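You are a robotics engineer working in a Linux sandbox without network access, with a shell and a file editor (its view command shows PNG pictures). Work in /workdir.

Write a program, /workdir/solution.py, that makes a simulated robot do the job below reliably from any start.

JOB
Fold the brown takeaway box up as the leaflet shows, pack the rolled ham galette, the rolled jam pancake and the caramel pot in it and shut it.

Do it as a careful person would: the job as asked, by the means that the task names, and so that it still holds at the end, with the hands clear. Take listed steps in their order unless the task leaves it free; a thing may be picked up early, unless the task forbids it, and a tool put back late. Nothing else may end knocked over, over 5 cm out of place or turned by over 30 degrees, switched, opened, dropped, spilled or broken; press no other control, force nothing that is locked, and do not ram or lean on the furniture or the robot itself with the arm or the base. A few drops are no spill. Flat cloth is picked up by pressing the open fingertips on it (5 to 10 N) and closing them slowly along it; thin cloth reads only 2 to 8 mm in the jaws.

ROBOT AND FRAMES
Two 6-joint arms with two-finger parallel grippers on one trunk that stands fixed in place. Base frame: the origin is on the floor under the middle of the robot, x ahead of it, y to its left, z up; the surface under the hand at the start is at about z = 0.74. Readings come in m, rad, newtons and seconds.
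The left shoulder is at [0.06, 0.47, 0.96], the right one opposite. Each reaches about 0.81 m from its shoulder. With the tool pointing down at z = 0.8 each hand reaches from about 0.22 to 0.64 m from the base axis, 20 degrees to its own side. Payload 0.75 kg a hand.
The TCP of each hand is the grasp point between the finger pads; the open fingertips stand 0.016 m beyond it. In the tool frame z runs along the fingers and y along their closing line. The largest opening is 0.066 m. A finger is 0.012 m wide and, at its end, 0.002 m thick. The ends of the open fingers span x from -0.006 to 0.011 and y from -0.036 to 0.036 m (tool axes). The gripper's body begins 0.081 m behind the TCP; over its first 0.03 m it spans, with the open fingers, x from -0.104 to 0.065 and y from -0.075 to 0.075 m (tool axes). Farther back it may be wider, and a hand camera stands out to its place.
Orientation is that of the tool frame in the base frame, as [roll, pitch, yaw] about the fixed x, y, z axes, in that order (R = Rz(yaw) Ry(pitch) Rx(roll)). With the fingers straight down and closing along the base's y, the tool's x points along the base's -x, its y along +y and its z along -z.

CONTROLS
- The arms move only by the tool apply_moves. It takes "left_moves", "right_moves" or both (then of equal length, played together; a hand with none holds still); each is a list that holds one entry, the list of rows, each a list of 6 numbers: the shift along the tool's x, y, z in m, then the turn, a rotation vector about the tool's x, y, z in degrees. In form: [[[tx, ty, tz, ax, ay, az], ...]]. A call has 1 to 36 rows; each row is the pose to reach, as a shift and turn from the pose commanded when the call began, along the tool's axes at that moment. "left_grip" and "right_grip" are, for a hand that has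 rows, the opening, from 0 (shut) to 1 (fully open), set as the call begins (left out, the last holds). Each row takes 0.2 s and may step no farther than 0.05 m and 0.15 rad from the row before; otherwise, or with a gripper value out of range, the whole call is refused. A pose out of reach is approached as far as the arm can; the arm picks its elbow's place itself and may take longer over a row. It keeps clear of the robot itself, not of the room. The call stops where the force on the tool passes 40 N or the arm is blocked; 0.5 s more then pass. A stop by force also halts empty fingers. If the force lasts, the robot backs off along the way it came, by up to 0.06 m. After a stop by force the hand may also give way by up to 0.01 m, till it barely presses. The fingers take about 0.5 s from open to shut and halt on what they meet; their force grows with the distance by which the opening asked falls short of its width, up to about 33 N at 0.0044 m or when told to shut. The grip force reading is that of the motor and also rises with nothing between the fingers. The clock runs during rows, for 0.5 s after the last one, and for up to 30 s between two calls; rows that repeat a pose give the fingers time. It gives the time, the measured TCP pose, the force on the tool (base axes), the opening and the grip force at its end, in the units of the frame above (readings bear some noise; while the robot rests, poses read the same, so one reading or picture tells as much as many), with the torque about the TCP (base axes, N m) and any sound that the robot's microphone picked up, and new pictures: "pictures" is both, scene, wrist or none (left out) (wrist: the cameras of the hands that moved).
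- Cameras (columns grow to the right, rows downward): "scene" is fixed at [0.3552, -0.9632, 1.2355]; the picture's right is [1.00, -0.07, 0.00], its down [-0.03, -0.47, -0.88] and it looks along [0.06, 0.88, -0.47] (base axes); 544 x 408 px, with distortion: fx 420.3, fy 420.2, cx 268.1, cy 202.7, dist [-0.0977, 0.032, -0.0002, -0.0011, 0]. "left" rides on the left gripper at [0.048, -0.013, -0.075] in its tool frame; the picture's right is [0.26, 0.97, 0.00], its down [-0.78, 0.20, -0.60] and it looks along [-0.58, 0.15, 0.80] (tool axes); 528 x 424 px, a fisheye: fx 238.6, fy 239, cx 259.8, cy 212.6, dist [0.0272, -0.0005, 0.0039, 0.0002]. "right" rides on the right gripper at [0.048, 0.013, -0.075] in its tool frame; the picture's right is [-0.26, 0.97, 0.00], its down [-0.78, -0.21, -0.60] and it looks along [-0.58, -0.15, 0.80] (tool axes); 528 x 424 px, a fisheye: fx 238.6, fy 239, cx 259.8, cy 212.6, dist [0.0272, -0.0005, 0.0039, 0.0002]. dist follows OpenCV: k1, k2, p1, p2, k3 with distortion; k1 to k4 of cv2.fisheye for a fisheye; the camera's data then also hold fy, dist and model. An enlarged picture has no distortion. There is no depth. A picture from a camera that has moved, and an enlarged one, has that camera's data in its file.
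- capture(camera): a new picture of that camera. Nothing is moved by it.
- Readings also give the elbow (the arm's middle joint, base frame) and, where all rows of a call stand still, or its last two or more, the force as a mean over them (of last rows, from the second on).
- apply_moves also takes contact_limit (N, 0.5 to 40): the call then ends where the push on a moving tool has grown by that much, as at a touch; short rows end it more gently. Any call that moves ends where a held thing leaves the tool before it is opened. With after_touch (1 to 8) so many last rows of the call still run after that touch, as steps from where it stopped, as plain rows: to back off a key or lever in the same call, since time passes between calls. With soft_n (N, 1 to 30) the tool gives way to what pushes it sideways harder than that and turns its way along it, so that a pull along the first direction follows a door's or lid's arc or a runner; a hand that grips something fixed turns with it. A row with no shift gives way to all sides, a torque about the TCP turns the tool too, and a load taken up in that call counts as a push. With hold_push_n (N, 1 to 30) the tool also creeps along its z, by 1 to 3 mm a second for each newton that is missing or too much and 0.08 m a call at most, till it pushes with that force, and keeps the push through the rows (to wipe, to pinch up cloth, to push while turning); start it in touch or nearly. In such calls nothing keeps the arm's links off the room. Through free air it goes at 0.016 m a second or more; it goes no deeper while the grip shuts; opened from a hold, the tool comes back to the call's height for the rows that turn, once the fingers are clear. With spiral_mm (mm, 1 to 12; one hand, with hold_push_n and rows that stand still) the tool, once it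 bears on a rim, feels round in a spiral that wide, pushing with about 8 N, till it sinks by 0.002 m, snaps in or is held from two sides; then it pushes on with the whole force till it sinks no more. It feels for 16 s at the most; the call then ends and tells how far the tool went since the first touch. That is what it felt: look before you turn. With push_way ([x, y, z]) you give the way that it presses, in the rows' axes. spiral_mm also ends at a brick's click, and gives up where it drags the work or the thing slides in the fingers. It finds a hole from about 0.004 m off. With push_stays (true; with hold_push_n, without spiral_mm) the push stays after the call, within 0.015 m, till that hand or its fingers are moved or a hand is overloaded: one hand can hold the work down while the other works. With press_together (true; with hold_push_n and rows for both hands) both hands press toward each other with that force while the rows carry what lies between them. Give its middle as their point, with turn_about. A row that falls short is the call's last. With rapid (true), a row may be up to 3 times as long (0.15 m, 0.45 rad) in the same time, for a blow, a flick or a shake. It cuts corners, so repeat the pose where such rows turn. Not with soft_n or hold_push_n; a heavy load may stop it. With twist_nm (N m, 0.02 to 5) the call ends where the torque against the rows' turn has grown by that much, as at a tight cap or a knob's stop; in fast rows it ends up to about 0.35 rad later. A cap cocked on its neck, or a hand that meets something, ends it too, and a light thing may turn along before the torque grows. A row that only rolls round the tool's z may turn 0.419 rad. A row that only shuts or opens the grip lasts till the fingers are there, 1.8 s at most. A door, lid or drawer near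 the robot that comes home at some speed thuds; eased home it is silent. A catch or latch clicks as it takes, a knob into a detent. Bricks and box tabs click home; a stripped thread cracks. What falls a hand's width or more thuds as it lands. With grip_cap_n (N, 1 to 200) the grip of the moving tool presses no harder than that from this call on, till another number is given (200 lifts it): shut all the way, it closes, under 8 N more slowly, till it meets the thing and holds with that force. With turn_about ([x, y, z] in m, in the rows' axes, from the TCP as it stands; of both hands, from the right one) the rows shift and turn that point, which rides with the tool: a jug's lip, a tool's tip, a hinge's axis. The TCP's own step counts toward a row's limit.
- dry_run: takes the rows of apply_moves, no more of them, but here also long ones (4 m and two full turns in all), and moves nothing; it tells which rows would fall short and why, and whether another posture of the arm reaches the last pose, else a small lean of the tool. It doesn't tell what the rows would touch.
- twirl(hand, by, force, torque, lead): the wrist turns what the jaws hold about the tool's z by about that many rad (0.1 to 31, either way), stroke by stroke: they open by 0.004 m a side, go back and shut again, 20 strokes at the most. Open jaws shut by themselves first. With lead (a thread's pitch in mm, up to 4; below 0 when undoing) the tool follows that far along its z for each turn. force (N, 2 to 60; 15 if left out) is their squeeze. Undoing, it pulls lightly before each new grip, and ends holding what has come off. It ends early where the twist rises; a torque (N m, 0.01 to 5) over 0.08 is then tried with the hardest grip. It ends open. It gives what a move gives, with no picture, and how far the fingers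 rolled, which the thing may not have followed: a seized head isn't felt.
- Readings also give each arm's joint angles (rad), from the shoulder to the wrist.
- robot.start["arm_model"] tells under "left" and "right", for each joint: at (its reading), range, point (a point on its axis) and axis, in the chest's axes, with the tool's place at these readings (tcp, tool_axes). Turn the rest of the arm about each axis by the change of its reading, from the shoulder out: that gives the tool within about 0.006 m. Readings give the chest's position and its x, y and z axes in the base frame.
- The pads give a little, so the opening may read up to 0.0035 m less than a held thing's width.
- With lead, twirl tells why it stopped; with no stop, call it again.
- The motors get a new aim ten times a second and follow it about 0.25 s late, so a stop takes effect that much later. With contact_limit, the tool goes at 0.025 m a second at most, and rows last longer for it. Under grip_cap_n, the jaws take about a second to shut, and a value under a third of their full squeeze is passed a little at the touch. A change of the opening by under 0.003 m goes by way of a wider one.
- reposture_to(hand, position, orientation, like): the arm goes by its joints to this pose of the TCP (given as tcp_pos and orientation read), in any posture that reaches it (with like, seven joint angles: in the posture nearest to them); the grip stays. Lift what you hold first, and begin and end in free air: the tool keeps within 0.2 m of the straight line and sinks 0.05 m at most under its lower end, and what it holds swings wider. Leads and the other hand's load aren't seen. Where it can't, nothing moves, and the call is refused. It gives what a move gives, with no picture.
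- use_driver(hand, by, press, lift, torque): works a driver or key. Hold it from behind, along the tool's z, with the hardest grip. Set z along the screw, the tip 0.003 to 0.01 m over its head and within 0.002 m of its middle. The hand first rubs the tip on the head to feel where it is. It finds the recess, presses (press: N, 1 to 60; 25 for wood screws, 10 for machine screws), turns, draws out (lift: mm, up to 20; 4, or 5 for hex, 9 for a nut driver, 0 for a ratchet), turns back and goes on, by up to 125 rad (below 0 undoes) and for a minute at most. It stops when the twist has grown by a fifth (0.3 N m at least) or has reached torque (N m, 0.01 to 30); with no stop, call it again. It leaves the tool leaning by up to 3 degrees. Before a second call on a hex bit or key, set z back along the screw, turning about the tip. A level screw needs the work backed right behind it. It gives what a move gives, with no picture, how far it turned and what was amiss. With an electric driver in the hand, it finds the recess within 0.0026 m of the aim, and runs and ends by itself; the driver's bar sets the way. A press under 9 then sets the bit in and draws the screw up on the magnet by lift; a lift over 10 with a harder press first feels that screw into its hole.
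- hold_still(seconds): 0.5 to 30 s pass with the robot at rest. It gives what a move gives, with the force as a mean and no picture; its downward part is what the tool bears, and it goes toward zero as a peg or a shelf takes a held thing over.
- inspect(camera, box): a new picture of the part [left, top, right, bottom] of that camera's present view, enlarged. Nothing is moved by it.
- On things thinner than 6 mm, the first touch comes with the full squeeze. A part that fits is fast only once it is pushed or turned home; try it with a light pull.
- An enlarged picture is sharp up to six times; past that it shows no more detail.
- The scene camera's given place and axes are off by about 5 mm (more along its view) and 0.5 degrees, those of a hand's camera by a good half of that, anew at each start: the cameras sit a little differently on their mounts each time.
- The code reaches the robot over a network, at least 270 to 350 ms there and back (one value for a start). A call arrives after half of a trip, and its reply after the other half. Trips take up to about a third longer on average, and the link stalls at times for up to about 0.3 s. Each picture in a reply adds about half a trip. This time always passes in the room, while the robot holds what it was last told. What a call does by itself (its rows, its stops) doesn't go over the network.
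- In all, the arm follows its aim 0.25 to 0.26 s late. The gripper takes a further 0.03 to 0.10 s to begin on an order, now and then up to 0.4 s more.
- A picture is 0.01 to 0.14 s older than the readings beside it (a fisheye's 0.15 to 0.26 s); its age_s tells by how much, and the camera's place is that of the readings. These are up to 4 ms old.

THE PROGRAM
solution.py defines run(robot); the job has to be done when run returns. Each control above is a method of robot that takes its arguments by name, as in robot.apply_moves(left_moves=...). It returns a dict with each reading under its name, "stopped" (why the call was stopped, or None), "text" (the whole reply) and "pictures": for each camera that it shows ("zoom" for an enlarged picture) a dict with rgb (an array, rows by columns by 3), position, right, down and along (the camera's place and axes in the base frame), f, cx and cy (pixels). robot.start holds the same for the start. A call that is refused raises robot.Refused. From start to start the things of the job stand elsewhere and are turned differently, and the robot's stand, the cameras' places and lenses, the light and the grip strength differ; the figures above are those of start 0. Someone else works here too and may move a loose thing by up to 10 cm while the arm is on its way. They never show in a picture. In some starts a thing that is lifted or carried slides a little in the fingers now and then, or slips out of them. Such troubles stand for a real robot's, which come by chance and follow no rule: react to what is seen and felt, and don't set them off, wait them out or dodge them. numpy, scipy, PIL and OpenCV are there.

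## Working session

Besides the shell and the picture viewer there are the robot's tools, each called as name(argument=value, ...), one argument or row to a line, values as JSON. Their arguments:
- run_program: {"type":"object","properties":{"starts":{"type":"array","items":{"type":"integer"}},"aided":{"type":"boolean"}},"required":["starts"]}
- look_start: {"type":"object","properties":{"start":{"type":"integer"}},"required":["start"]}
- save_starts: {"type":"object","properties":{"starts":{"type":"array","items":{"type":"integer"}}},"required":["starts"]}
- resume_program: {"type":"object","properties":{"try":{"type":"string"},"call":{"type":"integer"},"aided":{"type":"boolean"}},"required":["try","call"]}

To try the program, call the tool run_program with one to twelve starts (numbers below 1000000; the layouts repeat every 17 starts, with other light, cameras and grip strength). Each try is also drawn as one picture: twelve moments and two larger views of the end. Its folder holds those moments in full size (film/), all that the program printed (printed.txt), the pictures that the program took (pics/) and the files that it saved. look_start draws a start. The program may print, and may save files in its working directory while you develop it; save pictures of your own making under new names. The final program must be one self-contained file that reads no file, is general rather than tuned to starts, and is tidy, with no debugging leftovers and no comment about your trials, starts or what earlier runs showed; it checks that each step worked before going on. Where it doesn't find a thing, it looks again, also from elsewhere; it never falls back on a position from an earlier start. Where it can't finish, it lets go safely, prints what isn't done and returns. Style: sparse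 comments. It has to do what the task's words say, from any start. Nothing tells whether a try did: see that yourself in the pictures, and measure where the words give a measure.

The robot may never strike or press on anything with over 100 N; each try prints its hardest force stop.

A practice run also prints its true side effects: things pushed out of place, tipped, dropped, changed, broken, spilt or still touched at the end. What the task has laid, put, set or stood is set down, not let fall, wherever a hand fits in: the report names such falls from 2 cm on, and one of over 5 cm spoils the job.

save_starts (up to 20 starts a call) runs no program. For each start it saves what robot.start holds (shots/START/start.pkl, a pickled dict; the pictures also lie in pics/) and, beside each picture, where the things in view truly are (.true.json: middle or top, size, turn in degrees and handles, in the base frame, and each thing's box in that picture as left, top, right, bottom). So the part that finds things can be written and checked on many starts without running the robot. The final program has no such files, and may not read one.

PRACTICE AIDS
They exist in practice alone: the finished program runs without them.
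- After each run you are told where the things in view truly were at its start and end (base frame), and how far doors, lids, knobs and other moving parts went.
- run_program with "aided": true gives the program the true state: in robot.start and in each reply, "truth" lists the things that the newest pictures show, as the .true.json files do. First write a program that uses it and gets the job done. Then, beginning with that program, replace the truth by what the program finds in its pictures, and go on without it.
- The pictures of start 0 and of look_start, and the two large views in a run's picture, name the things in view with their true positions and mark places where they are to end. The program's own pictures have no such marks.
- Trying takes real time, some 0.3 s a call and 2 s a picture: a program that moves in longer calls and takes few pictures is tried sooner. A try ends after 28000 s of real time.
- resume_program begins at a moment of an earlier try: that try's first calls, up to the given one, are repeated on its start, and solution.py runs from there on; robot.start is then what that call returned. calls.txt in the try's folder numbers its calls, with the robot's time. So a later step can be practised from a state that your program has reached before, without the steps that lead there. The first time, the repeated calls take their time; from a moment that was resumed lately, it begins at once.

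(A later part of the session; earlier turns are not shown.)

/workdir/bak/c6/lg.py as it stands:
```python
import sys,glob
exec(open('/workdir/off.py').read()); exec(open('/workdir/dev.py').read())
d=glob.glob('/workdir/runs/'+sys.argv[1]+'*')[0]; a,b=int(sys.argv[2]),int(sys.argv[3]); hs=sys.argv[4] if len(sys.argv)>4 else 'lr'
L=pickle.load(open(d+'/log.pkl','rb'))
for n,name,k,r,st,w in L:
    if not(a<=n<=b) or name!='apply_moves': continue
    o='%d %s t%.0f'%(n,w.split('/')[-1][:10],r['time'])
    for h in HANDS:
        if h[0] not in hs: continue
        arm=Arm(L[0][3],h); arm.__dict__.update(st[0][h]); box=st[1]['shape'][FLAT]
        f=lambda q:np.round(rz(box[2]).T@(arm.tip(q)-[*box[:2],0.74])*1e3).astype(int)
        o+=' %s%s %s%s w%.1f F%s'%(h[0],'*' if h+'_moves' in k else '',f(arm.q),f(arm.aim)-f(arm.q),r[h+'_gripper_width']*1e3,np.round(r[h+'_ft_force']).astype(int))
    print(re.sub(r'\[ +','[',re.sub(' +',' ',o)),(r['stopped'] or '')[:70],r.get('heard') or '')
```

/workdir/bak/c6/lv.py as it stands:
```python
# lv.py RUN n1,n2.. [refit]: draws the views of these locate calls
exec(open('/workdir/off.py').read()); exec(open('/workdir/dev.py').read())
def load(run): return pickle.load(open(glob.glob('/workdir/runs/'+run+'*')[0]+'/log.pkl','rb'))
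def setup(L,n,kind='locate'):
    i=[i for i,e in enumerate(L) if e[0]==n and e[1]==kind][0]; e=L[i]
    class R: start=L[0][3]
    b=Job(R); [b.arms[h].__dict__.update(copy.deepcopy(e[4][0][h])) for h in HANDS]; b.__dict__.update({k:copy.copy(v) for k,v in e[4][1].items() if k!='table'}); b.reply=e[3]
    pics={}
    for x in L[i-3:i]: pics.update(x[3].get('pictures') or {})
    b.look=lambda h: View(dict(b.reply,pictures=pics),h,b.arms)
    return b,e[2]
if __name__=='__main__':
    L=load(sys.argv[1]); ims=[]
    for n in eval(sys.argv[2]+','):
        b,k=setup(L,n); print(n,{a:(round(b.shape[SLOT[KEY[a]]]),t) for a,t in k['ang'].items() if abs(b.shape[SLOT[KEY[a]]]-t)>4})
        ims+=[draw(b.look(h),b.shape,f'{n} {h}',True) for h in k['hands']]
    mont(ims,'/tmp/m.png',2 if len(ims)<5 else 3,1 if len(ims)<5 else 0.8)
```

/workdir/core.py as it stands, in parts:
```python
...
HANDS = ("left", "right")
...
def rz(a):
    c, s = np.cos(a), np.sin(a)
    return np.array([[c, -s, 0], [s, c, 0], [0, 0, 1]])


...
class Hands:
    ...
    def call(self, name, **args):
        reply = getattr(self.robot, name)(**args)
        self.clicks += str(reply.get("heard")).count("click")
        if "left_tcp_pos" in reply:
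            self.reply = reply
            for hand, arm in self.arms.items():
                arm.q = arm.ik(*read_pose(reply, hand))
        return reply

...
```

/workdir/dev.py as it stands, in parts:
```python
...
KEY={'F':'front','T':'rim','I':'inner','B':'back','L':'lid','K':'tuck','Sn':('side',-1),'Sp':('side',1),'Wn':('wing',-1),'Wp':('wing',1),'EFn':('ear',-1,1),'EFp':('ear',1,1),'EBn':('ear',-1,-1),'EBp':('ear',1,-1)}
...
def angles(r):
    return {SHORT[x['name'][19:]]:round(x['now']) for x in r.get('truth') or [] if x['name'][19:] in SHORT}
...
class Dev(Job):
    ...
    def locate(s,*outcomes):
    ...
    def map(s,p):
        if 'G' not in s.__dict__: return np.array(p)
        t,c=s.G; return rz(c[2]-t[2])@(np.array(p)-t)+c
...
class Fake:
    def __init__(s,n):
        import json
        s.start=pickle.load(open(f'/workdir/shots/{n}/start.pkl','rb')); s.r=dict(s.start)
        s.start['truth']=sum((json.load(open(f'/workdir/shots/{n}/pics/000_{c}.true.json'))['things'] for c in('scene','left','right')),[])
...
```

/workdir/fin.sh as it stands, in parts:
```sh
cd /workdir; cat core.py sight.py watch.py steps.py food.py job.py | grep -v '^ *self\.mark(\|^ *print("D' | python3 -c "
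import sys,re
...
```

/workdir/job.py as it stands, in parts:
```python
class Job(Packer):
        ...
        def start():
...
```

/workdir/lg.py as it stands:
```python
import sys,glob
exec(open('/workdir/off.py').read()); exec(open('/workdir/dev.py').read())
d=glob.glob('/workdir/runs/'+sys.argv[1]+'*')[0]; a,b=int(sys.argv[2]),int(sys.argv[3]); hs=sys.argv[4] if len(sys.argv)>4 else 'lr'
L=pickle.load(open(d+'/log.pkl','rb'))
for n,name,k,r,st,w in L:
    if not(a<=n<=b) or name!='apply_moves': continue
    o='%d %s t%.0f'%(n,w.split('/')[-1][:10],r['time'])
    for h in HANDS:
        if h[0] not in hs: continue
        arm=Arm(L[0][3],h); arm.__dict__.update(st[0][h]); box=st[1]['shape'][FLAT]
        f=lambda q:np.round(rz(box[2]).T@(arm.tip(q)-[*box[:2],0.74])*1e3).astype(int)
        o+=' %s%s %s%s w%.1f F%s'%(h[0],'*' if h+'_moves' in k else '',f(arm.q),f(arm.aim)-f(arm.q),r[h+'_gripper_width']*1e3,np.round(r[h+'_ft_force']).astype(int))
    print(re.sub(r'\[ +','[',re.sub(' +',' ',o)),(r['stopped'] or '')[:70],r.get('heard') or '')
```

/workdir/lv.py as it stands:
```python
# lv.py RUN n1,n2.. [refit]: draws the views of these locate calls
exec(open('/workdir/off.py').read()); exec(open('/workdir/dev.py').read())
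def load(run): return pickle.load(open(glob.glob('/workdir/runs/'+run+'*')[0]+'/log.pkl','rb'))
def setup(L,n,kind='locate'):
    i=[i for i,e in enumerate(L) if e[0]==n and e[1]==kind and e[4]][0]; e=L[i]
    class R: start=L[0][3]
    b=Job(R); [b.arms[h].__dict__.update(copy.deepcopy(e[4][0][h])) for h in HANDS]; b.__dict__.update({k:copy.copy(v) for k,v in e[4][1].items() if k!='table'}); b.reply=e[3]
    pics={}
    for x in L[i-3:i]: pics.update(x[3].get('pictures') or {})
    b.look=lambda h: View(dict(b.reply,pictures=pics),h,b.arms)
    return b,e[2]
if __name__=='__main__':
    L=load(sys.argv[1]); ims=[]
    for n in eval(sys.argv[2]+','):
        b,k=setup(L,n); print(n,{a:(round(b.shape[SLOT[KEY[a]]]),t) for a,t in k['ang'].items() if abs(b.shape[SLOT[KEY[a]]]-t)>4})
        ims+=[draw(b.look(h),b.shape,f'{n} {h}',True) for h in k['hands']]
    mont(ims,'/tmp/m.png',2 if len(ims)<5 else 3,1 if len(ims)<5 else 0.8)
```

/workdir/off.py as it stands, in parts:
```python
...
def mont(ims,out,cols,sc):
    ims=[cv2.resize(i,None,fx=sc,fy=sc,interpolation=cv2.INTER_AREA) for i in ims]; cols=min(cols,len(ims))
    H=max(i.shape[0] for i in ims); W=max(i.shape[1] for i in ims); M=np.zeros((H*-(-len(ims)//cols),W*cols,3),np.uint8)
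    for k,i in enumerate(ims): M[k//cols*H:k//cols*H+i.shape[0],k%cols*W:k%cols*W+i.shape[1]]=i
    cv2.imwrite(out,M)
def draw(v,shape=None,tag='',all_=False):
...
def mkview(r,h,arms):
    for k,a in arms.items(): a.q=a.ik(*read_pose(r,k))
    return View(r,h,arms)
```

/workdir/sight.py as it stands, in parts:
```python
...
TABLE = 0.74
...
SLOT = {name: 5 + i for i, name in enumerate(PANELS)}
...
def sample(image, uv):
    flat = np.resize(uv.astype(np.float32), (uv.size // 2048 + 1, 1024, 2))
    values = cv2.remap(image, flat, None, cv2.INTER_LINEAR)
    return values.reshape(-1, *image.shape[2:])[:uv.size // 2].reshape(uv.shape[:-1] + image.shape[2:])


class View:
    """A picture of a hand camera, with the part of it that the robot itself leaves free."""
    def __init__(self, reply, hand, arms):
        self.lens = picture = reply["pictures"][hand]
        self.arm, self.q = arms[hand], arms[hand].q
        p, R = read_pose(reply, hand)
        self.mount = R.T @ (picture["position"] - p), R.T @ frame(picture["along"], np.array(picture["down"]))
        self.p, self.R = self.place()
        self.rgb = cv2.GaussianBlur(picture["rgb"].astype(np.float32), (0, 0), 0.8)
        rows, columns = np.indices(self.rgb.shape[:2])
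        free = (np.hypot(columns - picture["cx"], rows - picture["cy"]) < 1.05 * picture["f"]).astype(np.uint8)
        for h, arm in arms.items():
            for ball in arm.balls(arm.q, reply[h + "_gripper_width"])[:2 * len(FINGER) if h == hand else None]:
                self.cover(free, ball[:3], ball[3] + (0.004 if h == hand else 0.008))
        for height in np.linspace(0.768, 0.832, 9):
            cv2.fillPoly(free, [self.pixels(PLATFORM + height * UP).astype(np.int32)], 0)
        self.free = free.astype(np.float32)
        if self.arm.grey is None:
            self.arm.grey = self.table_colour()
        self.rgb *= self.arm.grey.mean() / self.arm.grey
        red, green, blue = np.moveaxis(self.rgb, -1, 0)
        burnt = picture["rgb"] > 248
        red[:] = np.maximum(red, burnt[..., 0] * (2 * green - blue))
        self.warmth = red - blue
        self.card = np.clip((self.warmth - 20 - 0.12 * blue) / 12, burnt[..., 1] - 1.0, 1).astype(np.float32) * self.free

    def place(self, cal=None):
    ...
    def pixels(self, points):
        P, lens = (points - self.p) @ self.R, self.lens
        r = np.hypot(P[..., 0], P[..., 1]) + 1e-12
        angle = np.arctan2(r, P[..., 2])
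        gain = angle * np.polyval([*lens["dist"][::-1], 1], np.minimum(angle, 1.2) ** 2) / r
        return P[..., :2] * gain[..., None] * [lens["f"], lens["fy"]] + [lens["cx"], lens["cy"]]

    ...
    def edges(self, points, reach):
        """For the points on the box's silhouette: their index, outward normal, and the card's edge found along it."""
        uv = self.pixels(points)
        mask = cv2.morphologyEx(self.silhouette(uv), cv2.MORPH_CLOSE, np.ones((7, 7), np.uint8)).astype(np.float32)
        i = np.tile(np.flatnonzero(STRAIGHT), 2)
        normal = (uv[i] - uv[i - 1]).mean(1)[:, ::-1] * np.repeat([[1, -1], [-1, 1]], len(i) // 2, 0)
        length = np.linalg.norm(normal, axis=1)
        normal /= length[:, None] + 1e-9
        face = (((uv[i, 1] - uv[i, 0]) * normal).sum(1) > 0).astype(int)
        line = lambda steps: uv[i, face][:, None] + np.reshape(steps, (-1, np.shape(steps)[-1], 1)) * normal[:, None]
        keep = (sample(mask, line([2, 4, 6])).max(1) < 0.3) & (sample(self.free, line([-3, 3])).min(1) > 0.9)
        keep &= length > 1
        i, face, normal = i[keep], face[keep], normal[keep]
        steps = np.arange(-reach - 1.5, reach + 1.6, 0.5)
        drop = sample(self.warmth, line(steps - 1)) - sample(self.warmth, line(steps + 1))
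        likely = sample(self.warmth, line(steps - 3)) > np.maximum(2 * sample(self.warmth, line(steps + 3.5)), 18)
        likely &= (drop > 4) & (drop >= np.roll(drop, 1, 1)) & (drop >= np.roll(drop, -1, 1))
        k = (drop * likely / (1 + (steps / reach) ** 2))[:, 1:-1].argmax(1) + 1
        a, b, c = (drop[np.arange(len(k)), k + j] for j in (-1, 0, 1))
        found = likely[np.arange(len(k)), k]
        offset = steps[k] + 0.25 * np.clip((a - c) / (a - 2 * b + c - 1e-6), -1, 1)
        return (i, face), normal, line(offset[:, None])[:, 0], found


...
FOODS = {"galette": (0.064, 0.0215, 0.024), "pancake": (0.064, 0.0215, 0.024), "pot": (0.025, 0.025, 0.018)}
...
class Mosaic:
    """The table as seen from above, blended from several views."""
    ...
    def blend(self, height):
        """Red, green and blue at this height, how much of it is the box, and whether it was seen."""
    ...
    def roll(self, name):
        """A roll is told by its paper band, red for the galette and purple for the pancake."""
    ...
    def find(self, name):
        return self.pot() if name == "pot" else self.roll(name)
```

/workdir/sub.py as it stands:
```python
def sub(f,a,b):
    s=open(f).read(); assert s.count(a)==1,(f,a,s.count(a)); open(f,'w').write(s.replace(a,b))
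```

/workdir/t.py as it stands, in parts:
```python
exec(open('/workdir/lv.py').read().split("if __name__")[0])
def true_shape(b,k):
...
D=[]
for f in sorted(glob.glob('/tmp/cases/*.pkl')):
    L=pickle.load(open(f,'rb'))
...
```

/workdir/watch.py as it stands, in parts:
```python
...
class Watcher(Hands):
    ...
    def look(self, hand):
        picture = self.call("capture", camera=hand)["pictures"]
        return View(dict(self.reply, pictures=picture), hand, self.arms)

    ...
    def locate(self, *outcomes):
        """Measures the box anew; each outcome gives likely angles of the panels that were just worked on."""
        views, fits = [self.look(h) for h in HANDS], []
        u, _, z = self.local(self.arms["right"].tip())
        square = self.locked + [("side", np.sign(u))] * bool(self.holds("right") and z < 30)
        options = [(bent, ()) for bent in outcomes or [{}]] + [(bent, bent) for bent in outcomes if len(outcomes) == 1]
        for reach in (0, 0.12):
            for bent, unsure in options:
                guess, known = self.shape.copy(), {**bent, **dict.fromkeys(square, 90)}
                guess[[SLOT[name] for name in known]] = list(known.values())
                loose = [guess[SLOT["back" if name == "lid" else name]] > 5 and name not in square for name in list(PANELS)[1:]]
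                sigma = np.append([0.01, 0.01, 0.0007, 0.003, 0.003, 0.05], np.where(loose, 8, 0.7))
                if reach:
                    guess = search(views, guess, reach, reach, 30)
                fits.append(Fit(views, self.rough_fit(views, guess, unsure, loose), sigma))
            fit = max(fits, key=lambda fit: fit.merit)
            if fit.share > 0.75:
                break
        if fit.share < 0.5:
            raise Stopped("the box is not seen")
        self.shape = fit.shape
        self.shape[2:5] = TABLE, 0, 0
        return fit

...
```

View /tmp/m.png

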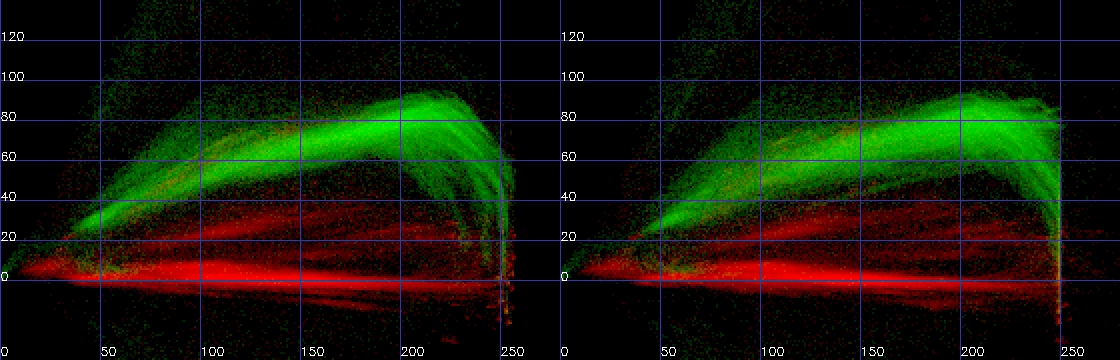

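```bash
cd /workdir; mkdir -p bak/c8; cp *.py bak/c8/; cat > bench.py <<'E'
# bench.py GLOB [step]: re-runs locate on the extracted cases
exec(open('/workdir/lv.py').read().split("if __name__")[0])
cv2.setNumThreads(1)
step=int(sys.argv[2]) if len(sys.argv)>2 else 1
for f in sorted(glob.glob('/tmp/cases/'+sys.argv[1]+'*.pkl')):
    L=pickle.load(open(f,'rb')); prev={}; sh=[]; bad=[]; E=[]
    for j,e in enumerate([e for e in L if e[1]=='locate' and e[4]]):
        b,k=setup(L,e[0]); b.shape=k['before'].copy()
        for a,t in prev.items():
            if abs(b.shape[SLOT[KEY[a]]]-t)>12 and a in('Wn','Wp','K','L'): b.shape[SLOT[KEY[a]]]=t
        prev=k['ang']
        if j%step: continue
        try: fit=b.locate(*k['bent'])
        except Stopped: bad.append('%d LOST'%e[0]); continue
        i=L.index(e) if False else [i for i,x in enumerate(L) if x is e][0]
        now={**angles(L[i-2][3]),**angles(L[i-1][3])}
        err=rz(-k['tbox'][2])@(b.box-k['tbox'])*[1e3,1e3,57.3]; E.append(np.abs(err)); sh.append(fit.share)
        off={a:(round(b.shape[SLOT[KEY[a]]]),t) for a,t in now.items() if abs(b.shape[SLOT[KEY[a]]]-t)>(14 if a[0] in 'EIT' else 8)}
        if off or np.abs(err*[1,1,2.5]).max()>3.5 or fit.share<0.7: bad.append('%d %.2f e%s %s'%(e[0],fit.share,err.round().astype(int),str(off).replace("'",'') if off else ''))
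    print(f[-15:-4],'share %.3f min %.2f'%(np.mean(sh),min(sh)),'err',np.mean(E,0).round(2),' | '.join(bad),flush=True)
E
(OMP_NUM_THREADS=1 python3 bench.py 074 > /tmp/b0a.txt & OMP_NUM_THREADS=1 python3 bench.py 075 > /tmp/b0b.txt; wait); cut -c1-330 /tmp/b0a.txt /tmp/b0b.txt; python3 lg.py 075_start54 326 332 r; python3 lg.py 075_start54 279 284 r
```

```text
074_start19 share 0.901 min 0.72 err [0.56 0.92 0.19] 105 0.72 e[-1  1  0] {Sn: (81, 24)} | 195 0.96 e[-3  3  0] {I: (90, 106), T: (90, 74)}
074_start24 share 0.947 min 0.78 err [0.4  0.63 0.12] 252 0.87 e[-2  1  0] {I: (90, 108), T: (90, 72)} | 393 0.85 e[0 1 0] {EBn: (74, 90)} | 409 0.91 e[0 1 0] {EBn: (74, 90)} | 417 0.85 e[0 1 0] {EBn: (75, 90)} | 428 1.00 e[0 0 0] {EBn: (74, 90)} | 458 0.87 e[1 4 0] {L: (85, 94)}
074_start27 share 0.948 min 0.88 err [0.29 0.84 0.2 ] 205 1.00 e[ 0 -1  0] {I: (90, 110), T: (90, 71)}
074_start30 share 0.954 min 0.84 err [0.75 0.34 0.14] 97 0.90 e[1 0 0] {Sp: (79, 71)}
074_start31 share 0.958 min 0.87 err [0.36 0.49 0.16] 207 0.94 e[-1  1  0] {I: (90, 107), T: (90, 73)} | 219 0.98 e[-1  0  0] {T: (65, 94), I: (47, 85)}
074_start32 share 0.925 min 0.80 err [0.69 0.47 0.16] 97 0.90 e[1 0 0] {Sp: (78, 70)}
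074_start33 share 0.941 min 0.84 err [0.64 1.46 0.14] 187 0.89 e[0 4 0]  | 217 1.00 e[-1  0  0] {I: (90, 108), T: (120, 72)} | 391 0.97 e[0 2 0] {EBn: (76, 90)}
074_start35 share 0.968 min 0.84 err [0.49 0.47 0.25] 202 0.98 e[ 0 -1  0] {I: (90, 108), T: (90, 72)} | 215 1.00 e[-1  0  0] {T: (91, 73), I: (90, 106)} | 218 0.95 e[ 0 -1  0] {T: (90, 73), I: (90, 106)} | 224 0.99 e[ 0 -1  0] {I: (90, 106), T: (90, 74)} | 232 1.00 e[ 0 -1  0] {I: (90, 105), T: (90, 76)} | 236 0.96 e[ 0 -1  0] 
074_start39 share 0.941 min 0.71 err [0.6  0.51 0.16] 195 0.82 e[3 2 0] {I: (90, 108), T: (90, 72), Sn: (78, 88)}
074_start45 share 0.936 min 0.78 err [0.52 0.5  0.11] 218 0.91 e[1 2 0] {I: (89, 109), T: (119, 71)} | 233 0.93 e[0 1 0] {I: (48, 101)}
075_start51 share 0.923 min 0.75 err [0.31 0.88 0.15] 207 1.00 e[0 6 0] {I: (90, 109), T: (90, 71), Sn: (100, 88)} | 345 0.91 e[0 0 0] {EBn: (67, 88)} | 360 1.00 e[0 1 0] {EBn: (67, 88)} | 368 1.00 e[0 1 0] {EBn: (66, 88)} | 379 0.99 e[0 1 0] {EBn: (65, 88)}
075_start54 share 0.827 min 0.54 err [0.55 0.97 0.11] 131 0.63 e[ 0 -1  0] {Sn: (120, 24)} | 144 0.95 e[ 1 -1  0] {Sn: (137, 67)} | 184 0.80 e[ 1 -8  0]  | 220 0.88 e[ 1 -1  0] {I: (90, 108), T: (90, 72)} | 294 LOST | 305 LOST | 319 0.71 e[ 0 -1  0] {Wp: (81, 93)} | 325 0.56 e[-1 -2  0] {L: (17, 0)} | 345 0.54 e[ 0 -2  0]  | 356
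075_start55 share 0.949 min 0.83 err [0.36 0.6  0.15] 188 0.98 e[0 0 0] {I: (90, 108), T: (90, 72)}
326 fold_wing t710 r* [-125 -215 240][1 1 1] w66.0 F[9 2 1]  
327 fold_wing t712 r* [-115 -173 151][0 1 0] w66.0 F[2 -1 4]  
328 fold_wing t713 r* [-115 -172 150][0 0 1] w0.0 F[-1 2 4]  
329 fold_wing t715 r* [-116 -205 124][1 -1 0] w0.0 F[0 1 4]  
330 fold_wing t719 r* [-77 -189 140][1 -1 0] w4.0 F[-8 -3 1]  
331 fold_wing t723 r* [-90 -261 221][1 -1 2] w12.1 F[-2 0 -6]  
332 fold_wing t731 r* [-100 -275 78][-1 204 89] w66.0 F[6 1 -8]  
279 fold_wing t610 r* [98 -285 172][26 -25 -17] w66.0 F[-12 0 0]  
280 fold_wing t613 r* [124 -308 156][0 -2 -1] w66.0 F[-12 1 1]  
281 fold_wing t615 r* [115 -228 95][0 -2 -1] w66.0 F[3 -1 4]  
282 fold_wing t617 r* [115 -227 94][0 -3 0] w3.3 F[-3 0 5]  
283 fold_wing t618 r* [116 -206 122][-1 0 2] w1.8 F[-1 2 -8]  
284 fold_wing t622 r* [78 -194 140][-2 4 0] w4.8 F[12 2 0]  
numpy/_core/fromnumeric.py:3860: RuntimeWarning: Mean of empty slice.
  return _methods._mean(a, axis=axis, dtype=dtype,
numpy/_core/_methods.py:144: RuntimeWarning: invalid value encountered in scalar divide
  ret = ret.dtype.type(ret / rcount)
Traceback (most recent call last):
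  File "/workdir/bench.py", line 20, in <module>
    print(f[-15:-4],'share %.3f min %.2f'%(np.mean(sh),min(sh)),'err',np.mean(E,0).round(2),' | '.join(bad),flush=True)
                                                       ~~~^^^^
ValueError: min() iterable argument is empty
```

```bash
cd /workdir; rm /tmp/cases/075_start57.pkl; cat sub.py; python3 - <<'E'
from sub import sub
sub('sight.py','''        burnt = picture["rgb"] > 248
        red[:] = np.maximum(red, burnt[..., 0] * (2 * green - blue))
        self.warmth = red - blue
        self.card = np.clip((self.warmth - 20 - 0.12 * blue) / 12, burnt[..., 1] - 1.0, 1).astype(np.float32) * self.free
''','''        # Card is told by its warm colour, which fades to white where the picture is burnt out.
        glare = cv2.dilate(np.clip((green / max(np.percentile(green[free > 0], 99.5), 215) - 0.9) / 0.08, 0, 1), None)
        self.warmth = np.maximum(red - blue, np.minimum((red - blue) * (1 + glare) + 70 * glare ** 8, 70))
        self.card = np.clip((self.warmth - 20 - 0.12 * blue) / 12, -1, 1) * self.free
''')
E
(OMP_NUM_THREADS=1 python3 bench.py 074 > /tmp/b1a.txt & OMP_NUM_THREADS=1 python3 bench.py 075 > /tmp/b1b.txt; wait); cat /tmp/b1a.txt /tmp/b1b.txt | sed -E 's/(I|T|EBn): \([0-9]+, [0-9]+\),? ?//g; s/\|? ?[0-9]+ (0\.[789][0-9]|1.00) e\[[-0-3 ]*\] \{\} ?//g' | cut -c1-400
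```

```text
def sub(f,a,b):
    s=open(f).read(); assert s.count(a)==1,(f,a,s.count(a)); open(f,'w').write(s.replace(a,b))
074_start19 share 0.913 min 0.63 err [0.62 1.11 0.21] 76 0.81 e[-1  7  1]  | 105 0.80 e[-1  1  0] {Sn: (80, 24)} | 195 0.63 e[-3  2  0] {Sp: (78, 88)} 
074_start24 share 0.935 min 0.74 err [0.37 0.74 0.14]| 458 0.87 e[1 4 0] {L: (85, 94)}
074_start27 share 0.914 min 0.72 err [0.28 1.15 0.2 ] 97 0.90 e[0 0 0] {Sp: (78, 70)} | 205 0.98 e[0 5 0] {}
074_start30 share 0.936 min 0.68 err [0.77 0.43 0.15] 90 0.68 e[ 2 -2 -1]  | 97 0.88 e[1 0 0] {Sp: (83, 71)}
074_start31 share 0.938 min 0.75 err [0.35 0.55 0.15] 99 0.90 e[1 0 0] {Sp: (81, 70)} 
074_start32 share 0.896 min 0.68 err [0.7  0.69 0.16] 97 0.84 e[1 0 0] {Sp: (86, 70)} | 208 0.94 e[2 3 0] {T: (-6, 77)} | 251 0.68 e[1 0 0] 
074_start33 share 0.921 min 0.74 err [0.61 1.66 0.15] 102 0.85 e[-2  4  0]  | 217 0.74 e[-1  0  0] {Sp: (72, 88)} 
074_start35 share 0.962 min 0.84 err [0.49 0.4  0.23] 96 0.88 e[ 0 -1  0] {Sp: (80, 71)} 
074_start39 share 0.932 min 0.70 err [0.57 0.53 0.13] 195 0.73 e[ 1 -3  0] {Sn: (80, 88), Sp: (79, 88)} | 318 0.70 e[0 1 0] 
074_start45 share 0.923 min 0.70 err [0.52 0.49 0.11] 110 0.81 e[0 0 0] {Sp: (85, 71)} 
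075_start51 share 0.900 min 0.75 err [0.28 1.14 0.16] 96 0.80 e[0 0 0] {Sp: (83, 70)} | 207 0.81 e[0 6 0] {Sn: (100, 88)} 
075_start54 share 0.869 min 0.60 err [0.41 0.83 0.12] 131 0.60 e[ 0 -1  0] {Sn: (123, 24)} | 144 LOST | 220 0.68 e[ 1 -2  0] {} | 249 0.69 e[ 1 -2  0]  | 451 0.68 e[0 0 0] {K: (39, -31)} | 481 0.64 e[-1  0  0] {K: (32, -34), L: (38, 51), Wp: (81, 91)} | 511 0.64 e[0 0 0] {K: (31, -36), L: (39, 52)} | 541 0.61 e[-1  0  0] {K: (39, -36), L: (39, 52)}
075_start55 share 0.939 min 0.76 err [0.83 1.34 0.15] 76 0.81 e[-1  4  1]  | 188 0.80 e[ 20 -38   0] {F: (31, 90), Sn: (56, 88), Sp: (104, 88)}
075_start59 share 0.924 min 0.68 err [0.76 0.7  0.13] 205 0.68 e[-1 -1  0] {}
075_start60 share 0.941 min 0.76 err [0.3  0.39 0.2 ] 105 0.80 e[-1 -1  0] {Sp: (87, 70)} 
075_start63 share 0.940 min 0.61 err [0.34 0.52 0.2 ]| 231 0.61 e[-1 -1  0] 
075_start65 share 0.939 min 0.80 err [0.29 0.75 0.17] 99 0.80 e[0 4 1]  | 106 0.93 e[ 0 -1  0] {Sp: (80, 71)} 
```

```bash
cd /workdir; cat > cv.py <<'E'
# cv.py START:CALL[:hand] ... : refits the cases and draws picture + warmth
exec(open('/workdir/lv.py').read().split("if __name__")[0])
ims=[]
for a in sys.argv[1:]:
    s,n,*hs=a.split(':'); L=pickle.load(open(sorted(glob.glob(f'/tmp/cases/*start{s}.pkl'))[-1],'rb')); b,k=setup(L,int(n)); b.shape=k['before'].copy()
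    try: f=b.locate(*k['bent']); print(a,round(f.share,2))
    except Stopped: print(a,'LOST')
    for h in HANDS:
        if hs and h[0]!=hs[0]: continue
        v=b.look(h); ims+=[draw(v,b.shape,f'{a} {h}',True),cv2.cvtColor(np.clip(v.warmth*2+60,0,255).astype(np.uint8),cv2.COLOR_GRAY2BGR)]
mont(ims,'/tmp/m.png',4,0.72)
E
python3 cv.py 55:188 19:76 54:144
```

```text
55:188 0.8
19:76 0.81
54:144 LOST
```

View /tmp/m.png

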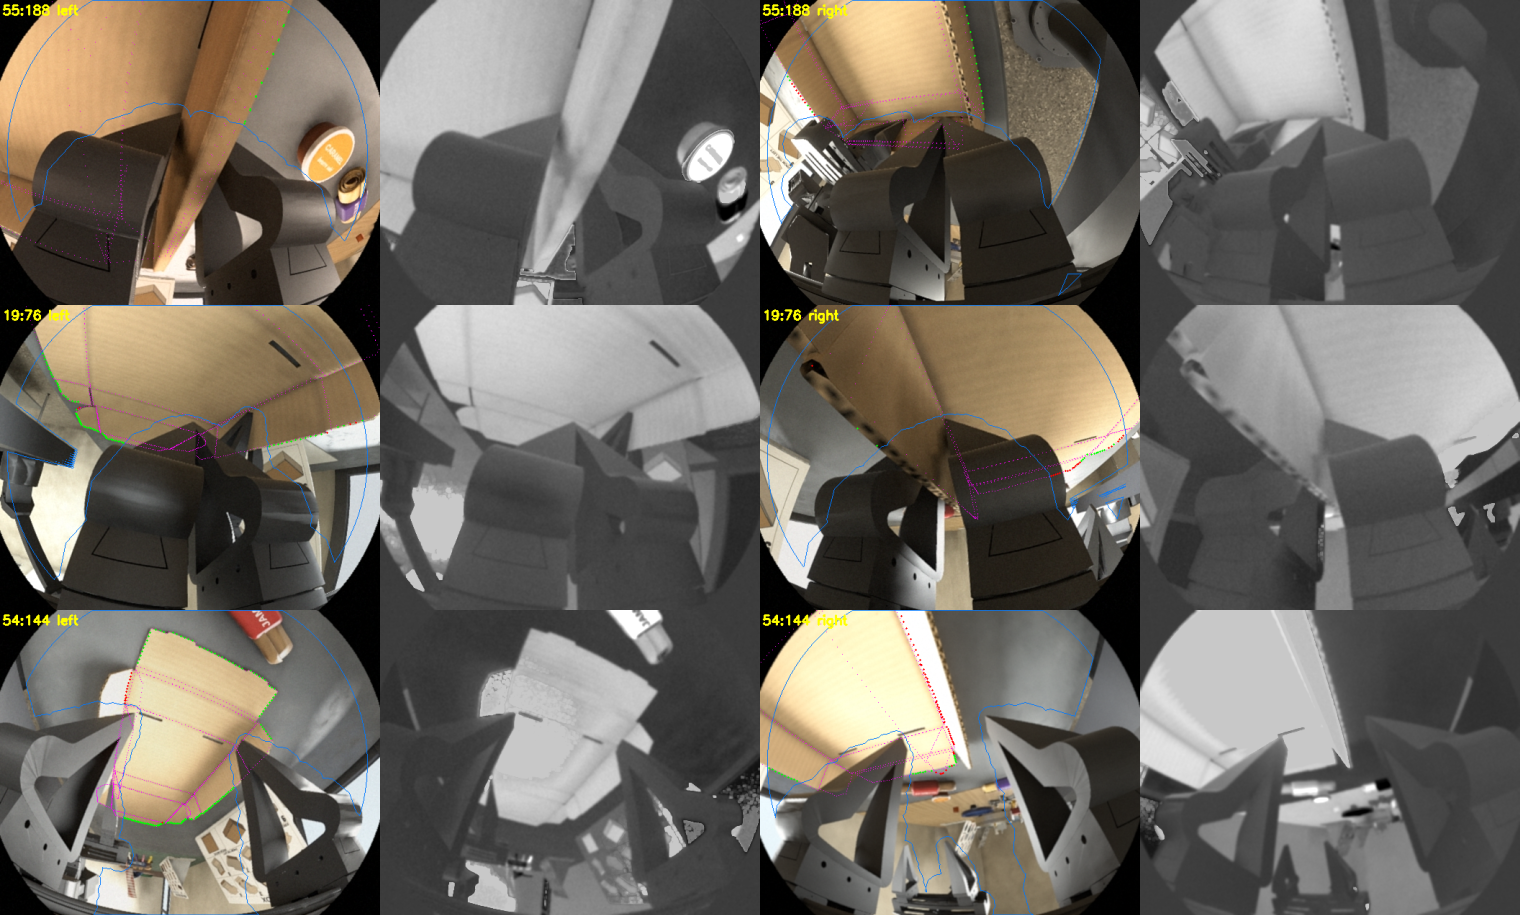

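```bash
cd /workdir; python3 - <<'E'
from sub import sub
sub('sight.py','''        glare = cv2.dilate(np.clip((green / max(np.percentile(green[free > 0], 99.5), 215) - 0.9) / 0.08, 0, 1), None)
        self.warmth = np.maximum(red - blue, np.minimum((red - blue) * (1 + glare) + 70 * glare ** 8, 70))
        self.card = np.clip((self.warmth - 20 - 0.12 * blue) / 12, -1, 1) * self.free
''','''        glare = np.clip((green / max(np.percentile(green[free > 0], 99.5), 215) - 0.86) / 0.1, 0, 1)
        warmth = np.maximum(red - blue, np.minimum((red - blue) * (1 + glare), 70))
        self.tints = np.dstack([warmth, np.maximum(warmth, 70 * glare)])
        self.card = np.clip((warmth - 20 - 0.12 * blue) / 12, glare - 1, 1) * self.free
''')
sub('sight.py','''        drop = sample(self.warmth, line(steps - 1)) - sample(self.warmth, line(steps + 1))
        likely = sample(self.warmth, line(steps - 3)) > np.maximum(2 * sample(self.warmth, line(steps + 3.5)), 18)
        likely &= (drop > 4) & (drop >= np.roll(drop, 1, 1)) & (drop >= np.roll(drop, -1, 1))
''','''        tints = lambda shift: sample(self.tints, line(steps + shift))
        drop = (tints(-1) - tints(1)).max(2)
        likely = (tints(-3) > np.maximum(2 * tints(3.5), 18)).any(2)
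        likely &= (drop > 4) & (drop >= np.roll(drop, 1, 1)) & (drop >= np.roll(drop, -1, 1))
''')
sub('watch.py','''            if fit.share > 0.75:
                break''','''            if fit.share > 0.75 or any(map(self.holds, HANDS)):
                break''')
sub('bench.py',"and a in('Wn','Wp','K','L')","and a in('Wn','Wp','K','L','Sn')")
E
cat > bb.sh <<'E'
cd /workdir; (OMP_NUM_THREADS=1 python3 bench.py 074 > /tmp/b1a.txt & OMP_NUM_THREADS=1 python3 bench.py 075 > /tmp/b1b.txt; wait); cat /tmp/b1a.txt /tmp/b1b.txt | sed -E 's/(I|T|EBn): \([-0-9]+, [0-9]+\),? ?//g; s/\|? ?[0-9]+ (0\.[789][0-9]|1.00) e\[[-0-3 ]*\] \{\} ?//g; s/^0.._start//' | cut -c1-300
E
time sh bb.sh
```

```text
19 share 0.931 min 0.79 err [0.59 0.96 0.21] 76 0.92 e[0 5 1]  
24 share 0.940 min 0.77 err [0.38 0.71 0.13]| 458 0.87 e[0 4 0] {L: (85, 94)}
27 share 0.941 min 0.83 err [0.28 1.01 0.17]| 300 0.90 e[0 1 0] {Wn: (110, 93)}
30 share 0.947 min 0.80 err [0.77 0.39 0.14] 97 0.84 e[1 0 0] {Sp: (84, 71)}
31 share 0.946 min 0.76 err [0.35 0.61 0.16] 99 0.88 e[1 0 0] {Sp: (83, 70)} 
32 share 0.921 min 0.79 err [0.7  0.6  0.16] 97 0.86 e[1 0 0] {Sp: (81, 70)}
33 share 0.941 min 0.85 err [0.62 1.65 0.15] 102 0.98 e[-1  5  1]  
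35 share 0.971 min 0.85 err [0.51 0.48 0.24] 96 0.89 e[ 0 -1  0] {Sp: (80, 71)} 
39 share 0.935 min 0.70 err [0.58 0.55 0.14] 195 0.73 e[ 1 -3  0] {Sn: (80, 88), Sp: (79, 88)} | 318 0.70 e[0 1 0] 
45 share 0.936 min 0.82 err [0.53 0.59 0.12] 103 0.82 e[-3  4  1]  | 110 0.82 e[0 0 0] {Sp: (83, 71)} 
51 share 0.918 min 0.75 err [0.28 1.07 0.16] 96 0.85 e[0 0 0] {Sp: (80, 70)} | 207 0.97 e[0 6 0] {Sn: (100, 88)} 
54 share 0.874 min 0.62 err [0.45 1.03 0.13]| 451 0.69 e[0 0 0] {K: (38, -31)} | 481 0.80 e[-2  0  0] {K: (80, -34)} | 511 0.62 e[0 0 0] {K: (42, -36), L: (39, 52)} | 541 0.63 e[-1  0  0] {K: (55, -36), L: (40, 52)}
55 share 0.951 min 0.77 err [0.4  0.49 0.16]
59 share 0.927 min 0.72 err [0.76 0.67 0.14]
60 share 0.947 min 0.78 err [0.33 0.43 0.2 ] 105 0.78 e[ 0 -1  0] {Sp: (87, 70)} 
63 share 0.955 min 0.85 err [0.35 0.51 0.2 ]
65 share 0.946 min 0.83 err [0.29 0.76 0.18] 106 0.92 e[0 0 0] {Sp: (80, 71)} 
real	1m51.668s
user	3m15.169s
sys	0m1.237s
```

```bash
cd /workdir; cat runs/075_start57/out.txt | cut -c1-200 | tail -5; cat mo.py; cat > t.py <<'E'
exec(open('/workdir/lv.py').read().split("if __name__")[0])
L=load('075_start57')
class R: start=L[0][3]
b=Job(R); e=L[-1]; [b.arms[h].__dict__.update(copy.deepcopy(e[4][0][h])) for h in HANDS]; b.shape=e[4][1]['shape']; print(e[4][1]['tfood'], e[4][1]['food'])
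views=[]
for x in L[1:]:
    if 'left_tcp_pos' in x[3]: rep=x[3]
    for h in HANDS:
        if h in (x[3].get('pictures') or {}): views.append(mkview(dict(rep,pictures=x[3]['pictures']),h,b.arms))
ims=[]
for vs in (views[:20],views):
    M=Mosaic(vs,b.shape,(0.16,-0.3),(0.84,0.56)); print({n:M.find(n) for n in FOODS})
    ims.append(np.dstack(M.blend(0.016)[2::-1]).clip(0,255).astype(np.uint8)[:,130:])
mont(ims,'/tmp/m0.png',2,2); mont([cv2.imread('/tmp/m0.png')],'/tmp/m.png',1,1)
mont([draw(v) for v in views[20:]],'/tmp/m2.png',3,0.7)
E
python3 t.py
```

```text
D [ 0.3785 -0.0636  0.3448] [1.  0.8 0.9 1.1 1.4 0.8 1.  1.1 0.7 1.5 1.4 1.2 1.4 1.1 2.2 1.1 1.4 1.2 2.1] [98, 174, 77, 99, 113, 111, 213, 206, 169, 165, 116, 167, 156, 144, 149, 190, 153, 206, 149]
D [ 0.379  -0.0638  0.3439] [0.8 0.8 0.9 1.1 1.8 0.7 1.1 1.  0.7 1.5 1.2 1.4 1.  1.4 1.  2.5 1.  1.4 1.3 2.1] [97, 174, 78, 99, 113, 111, 213, 207, 170, 165, 133, 116, 168, 156, 145, 148, 191, 153, 20
gauge 7.7 -3.2 -0.5
EXC 33 Failed('not all of the food was found') ['seq:if on: b.attempt(f); b.point(name)', 'attempt:return stage()', 'set_up:mosaic = self.find_food(self.survey())', 'find_food:if not DRY: return super
exec(open('lv.py').read().split("if __name__")[0])
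def survey_views(L):
    e=[x for x in L if x[1]=='point'][0]
    class R: start=L[0][3]
    b=Job(R); [b.arms[h].__dict__.update(copy.deepcopy(e[4][0][h])) for h in HANDS]; b.__dict__.update(e[4][1])
    return b,[mkview(x[3],h,b.arms) for x in L if 0<x[0]<=e[0] and x[1]=='apply_moves' and x[3].get('pictures') for h in HANDS]
if __name__=='__main__':
    ims=[]
    for r in sys.argv[1:]:
        b,vs=survey_views(load(r)); m=Mosaic(vs,b.shape,(0.16,-0.3),(0.84,0.56)); R,G,B,box,seen=m.blend(0)
        im=np.dstack([B,G,R]).clip(0,255).astype(np.uint8).copy()
        cv2.drawContours(im,cv2.findContours(m.bare().astype(np.uint8),cv2.RETR_LIST,cv2.CHAIN_APPROX_NONE)[0],-1,(0,255,0),1)
        im=im[::-1,::-1].copy(); cv2.putText(im,r[9:],(3,20),0,0.6,(0,255,255),2); ims.append(im)
    mont(ims,'/tmp/m.png',3,1)
{'galette': (0.6871052660557915, 0.18495612378624515, 0.752, -129.4916685100424, 0), 'pancake': (0.3656121987936725, 0.23910598715075054, 0.752, -67.4916685100424, 0), 'pot': (0.5154314252700161, 0.14743156662882906, 0.749, 11.508331489957603, 0)} {'galette': None, 'pancake': array([0.366 , 0.241 , 1.9373]), 'pot': array([0.515, 0.148, 0.   ])}
{'galette': None, 'pancake': array([0.366 , 0.241 , 1.9373]), 'pot': array([0.516, 0.148, 0.   ])}
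{'galette': None, 'pancake': array([0.366 , 0.241 , 1.9373]), 'pot': array([0.515, 0.148, 0.   ])}
```

View /tmp/m.png

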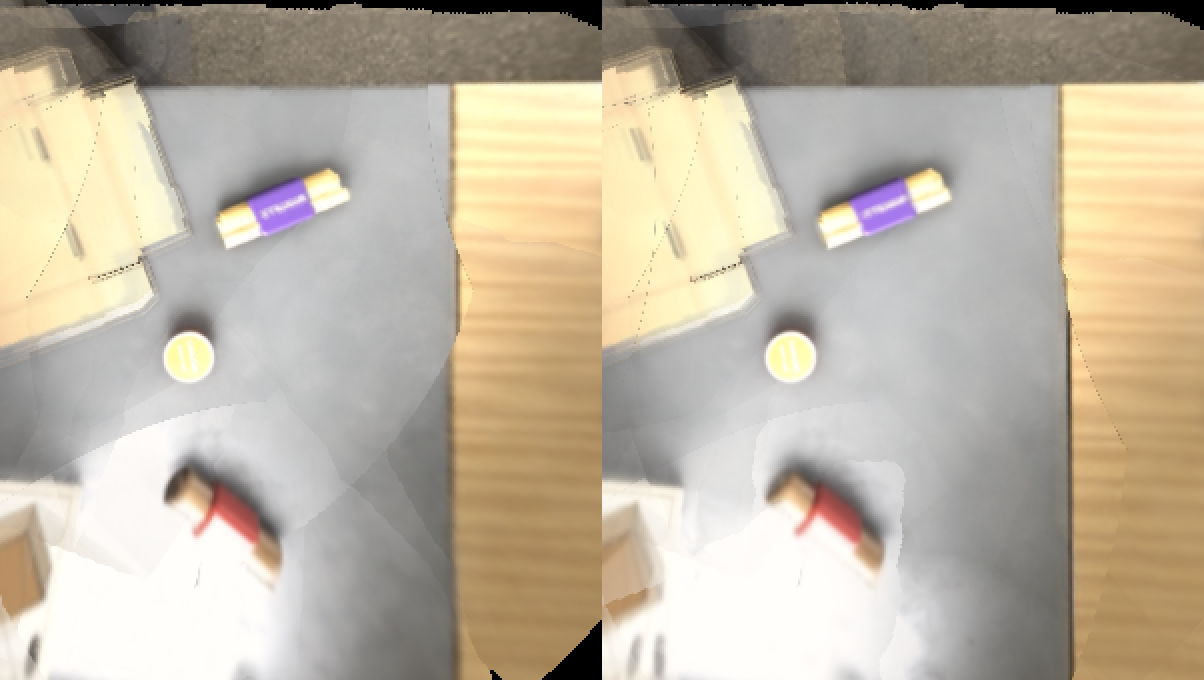

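View /tmp/m2.png

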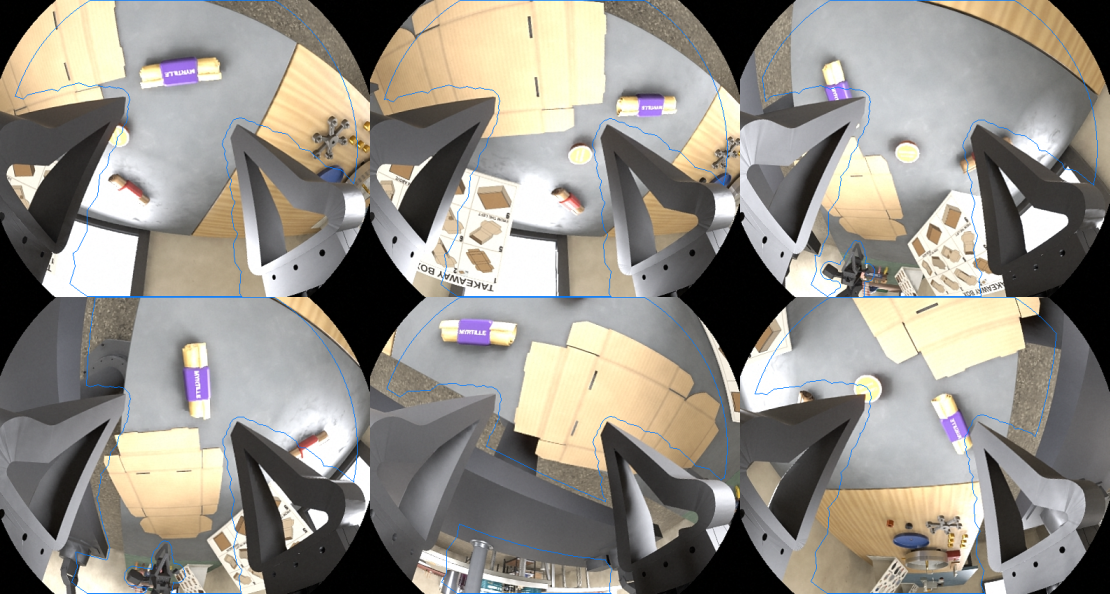

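```bash
cd /workdir; python3 - <<'E'
import json,numpy as np
for n in range(17):
    T={}
    for c in('scene','left','right'):
        for x in json.load(open(f'shots/{n}/pics/000_{c}.true.json'))['things']: T[x['name']]=x
    o=[]
    for k,x in T.items():
        if k.startswith('brown'): continue
        c=np.round(np.array(x.get('centre') or x.get('top'))*1e3).astype(int)
        o.append('%s %s'%(k[-7:],','.join(map(str,c[:2]))) if k[:3] in('rol','car') else '[%s %s %s %s]'%(k[:14],c,np.round(np.array(x.get('size',[0]))*1e3).astype(int),x.get('yaw')))
    print(n,' '.join(o))
E
```

```text
0 galette 456,86 pancake 381,211 mel pot 271,222
1 galette 552,289 pancake 321,334 mel pot 342,217 [star burner [350 705 751] [142 126  21] -78.0]
2 galette 627,96 pancake 460,162 mel pot 311,138
3 galette 489,60 pancake 266,92 mel pot 335,2
4 galette 573,129 pancake 423,247 mel pot 321,147
5 galette 623,238 pancake 466,300 mel pot 355,241
6 galette 697,179 pancake 376,236 mel pot 525,143
7 galette 536,95 pancake 369,114 mel pot 341,234
8 galette 509,205 pancake 381,94 mel pot 289,93
9 galette 557,62 pancake 380,192 mel pot 304,337
10 galette 543,200 pancake 383,99 mel pot 288,238
11 galette 552,102 pancake 366,132 mel pot 419,31
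12 galette 539,119 pancake 425,163 mel pot 336,225
13 galette 498,215 pancake 410,116 mel pot 257,77 [box leaflet [ 709 -145  873] [420 193 265] -86.0]
14 galette 538,74 pancake 407,245 mel pot 242,202
15 galette 511,106 pancake 283,174 mel pot 327,317
16 galette 562,45 pancake 371,192 mel pot 316,42
```

```bash
cd /workdir; cat > t.py <<'E'
exec(open('/workdir/off.py').read())
ims=[]
for n in range(17):
    s=pickle.load(open(f'shots/{n}/start.pkl','rb'))
    class R: start=s
    b=Job(R); vs=[View(s,h,b.arms) for h in HANDS]
    xy=np.moveaxis(np.mgrid[0.8:0.44:-0.002,0.4:-0.1:-0.002],0,-1); P=np.dstack([xy,np.full(xy.shape[:2],TABLE)])
    v=vs[0]; im=sample(v.rgb,v.pixels(P))[...,::-1].clip(0,255).astype(np.uint8).copy()
    for y in (0,0.1,0.2,0.3): cv2.line(im,(int((0.4-y)/0.002),0),(int((0.4-y)/0.002),180),(0,200,0),1)
    for x in (0.6,0.7): cv2.line(im,(0,int((0.8-x)/0.002)),(250,int((0.8-x)/0.002)),(0,200,0),1)
    cv2.putText(im,str(n),(3,170),0,0.6,(0,255,255),2); ims.append(im)
mont(ims,'/tmp/m.png',6,0.9)
E
python3 t.py
```

```text
(no output)
```

View /tmp/m.png

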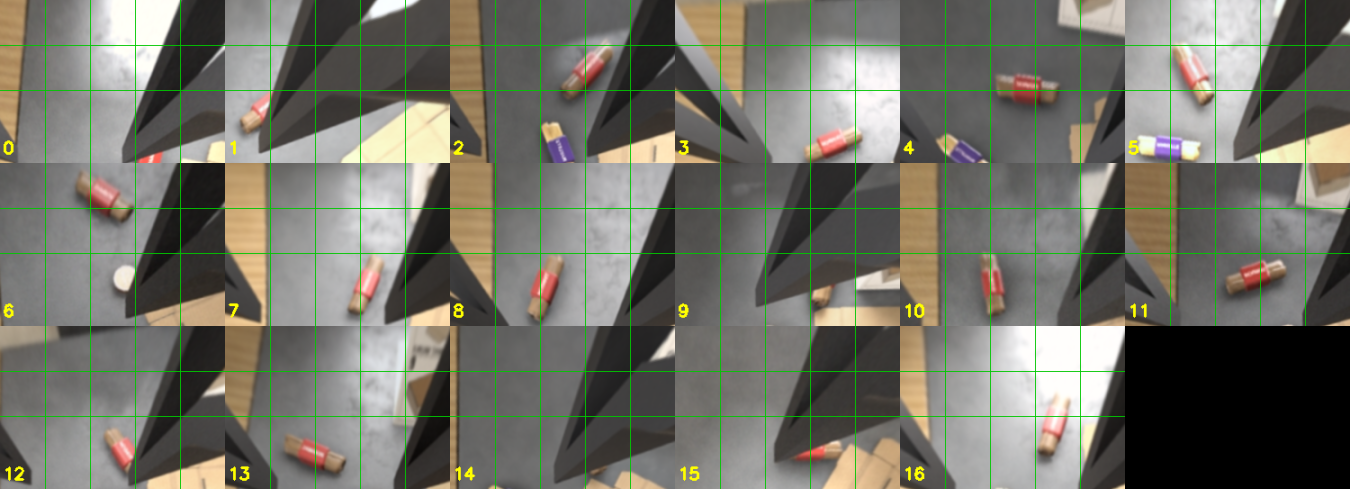

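```bash
cd /workdir; grep -n -B3 -A3 'reach' runs/075_start63/out.txt | cut -c1-170 | head -40
```

```text
29-=170 front wall
30-   >> 189 roll_front held
31-L204 EFn90 F90 T71 I109 Sp88 EFp90 @367 -70 1 e -1 0 0.4  {'I': (90, 109), 'T': (90, 71)}
32:   >> 206 seat_front right hand out of reach, approached as far as the arm can: row 6 (row 6: the arm would meet the robo
33:D stop a pose was out of reach
34-L219 T76 I103 @367 -69 1 e -0 -0 -0.1  {'T': (91, 76), 'I': (90, 103)}
35-L222  @367 -69 1 e -0 -0 -0.0  {'T': (90, 76), 'I': (90, 103)}
36-L231  @366 -68 0 e -2 -1 0.4 55 0.87 {'I': (90, 103)}
37:   >> 233 seat_front right hand out of reach, approached as far as the arm can: row 6 (row 6: the arm would meet the robo
38-   >> 233 seat_front heard: click, click
39:D stop a pose was out of reach
40-L246 T80 I99 @364 -68 0 e 1 0 0.2  
41-=246 inner wall
42-L263 EBp90 @365 -30 0 e -0 -1 -0.0  
```

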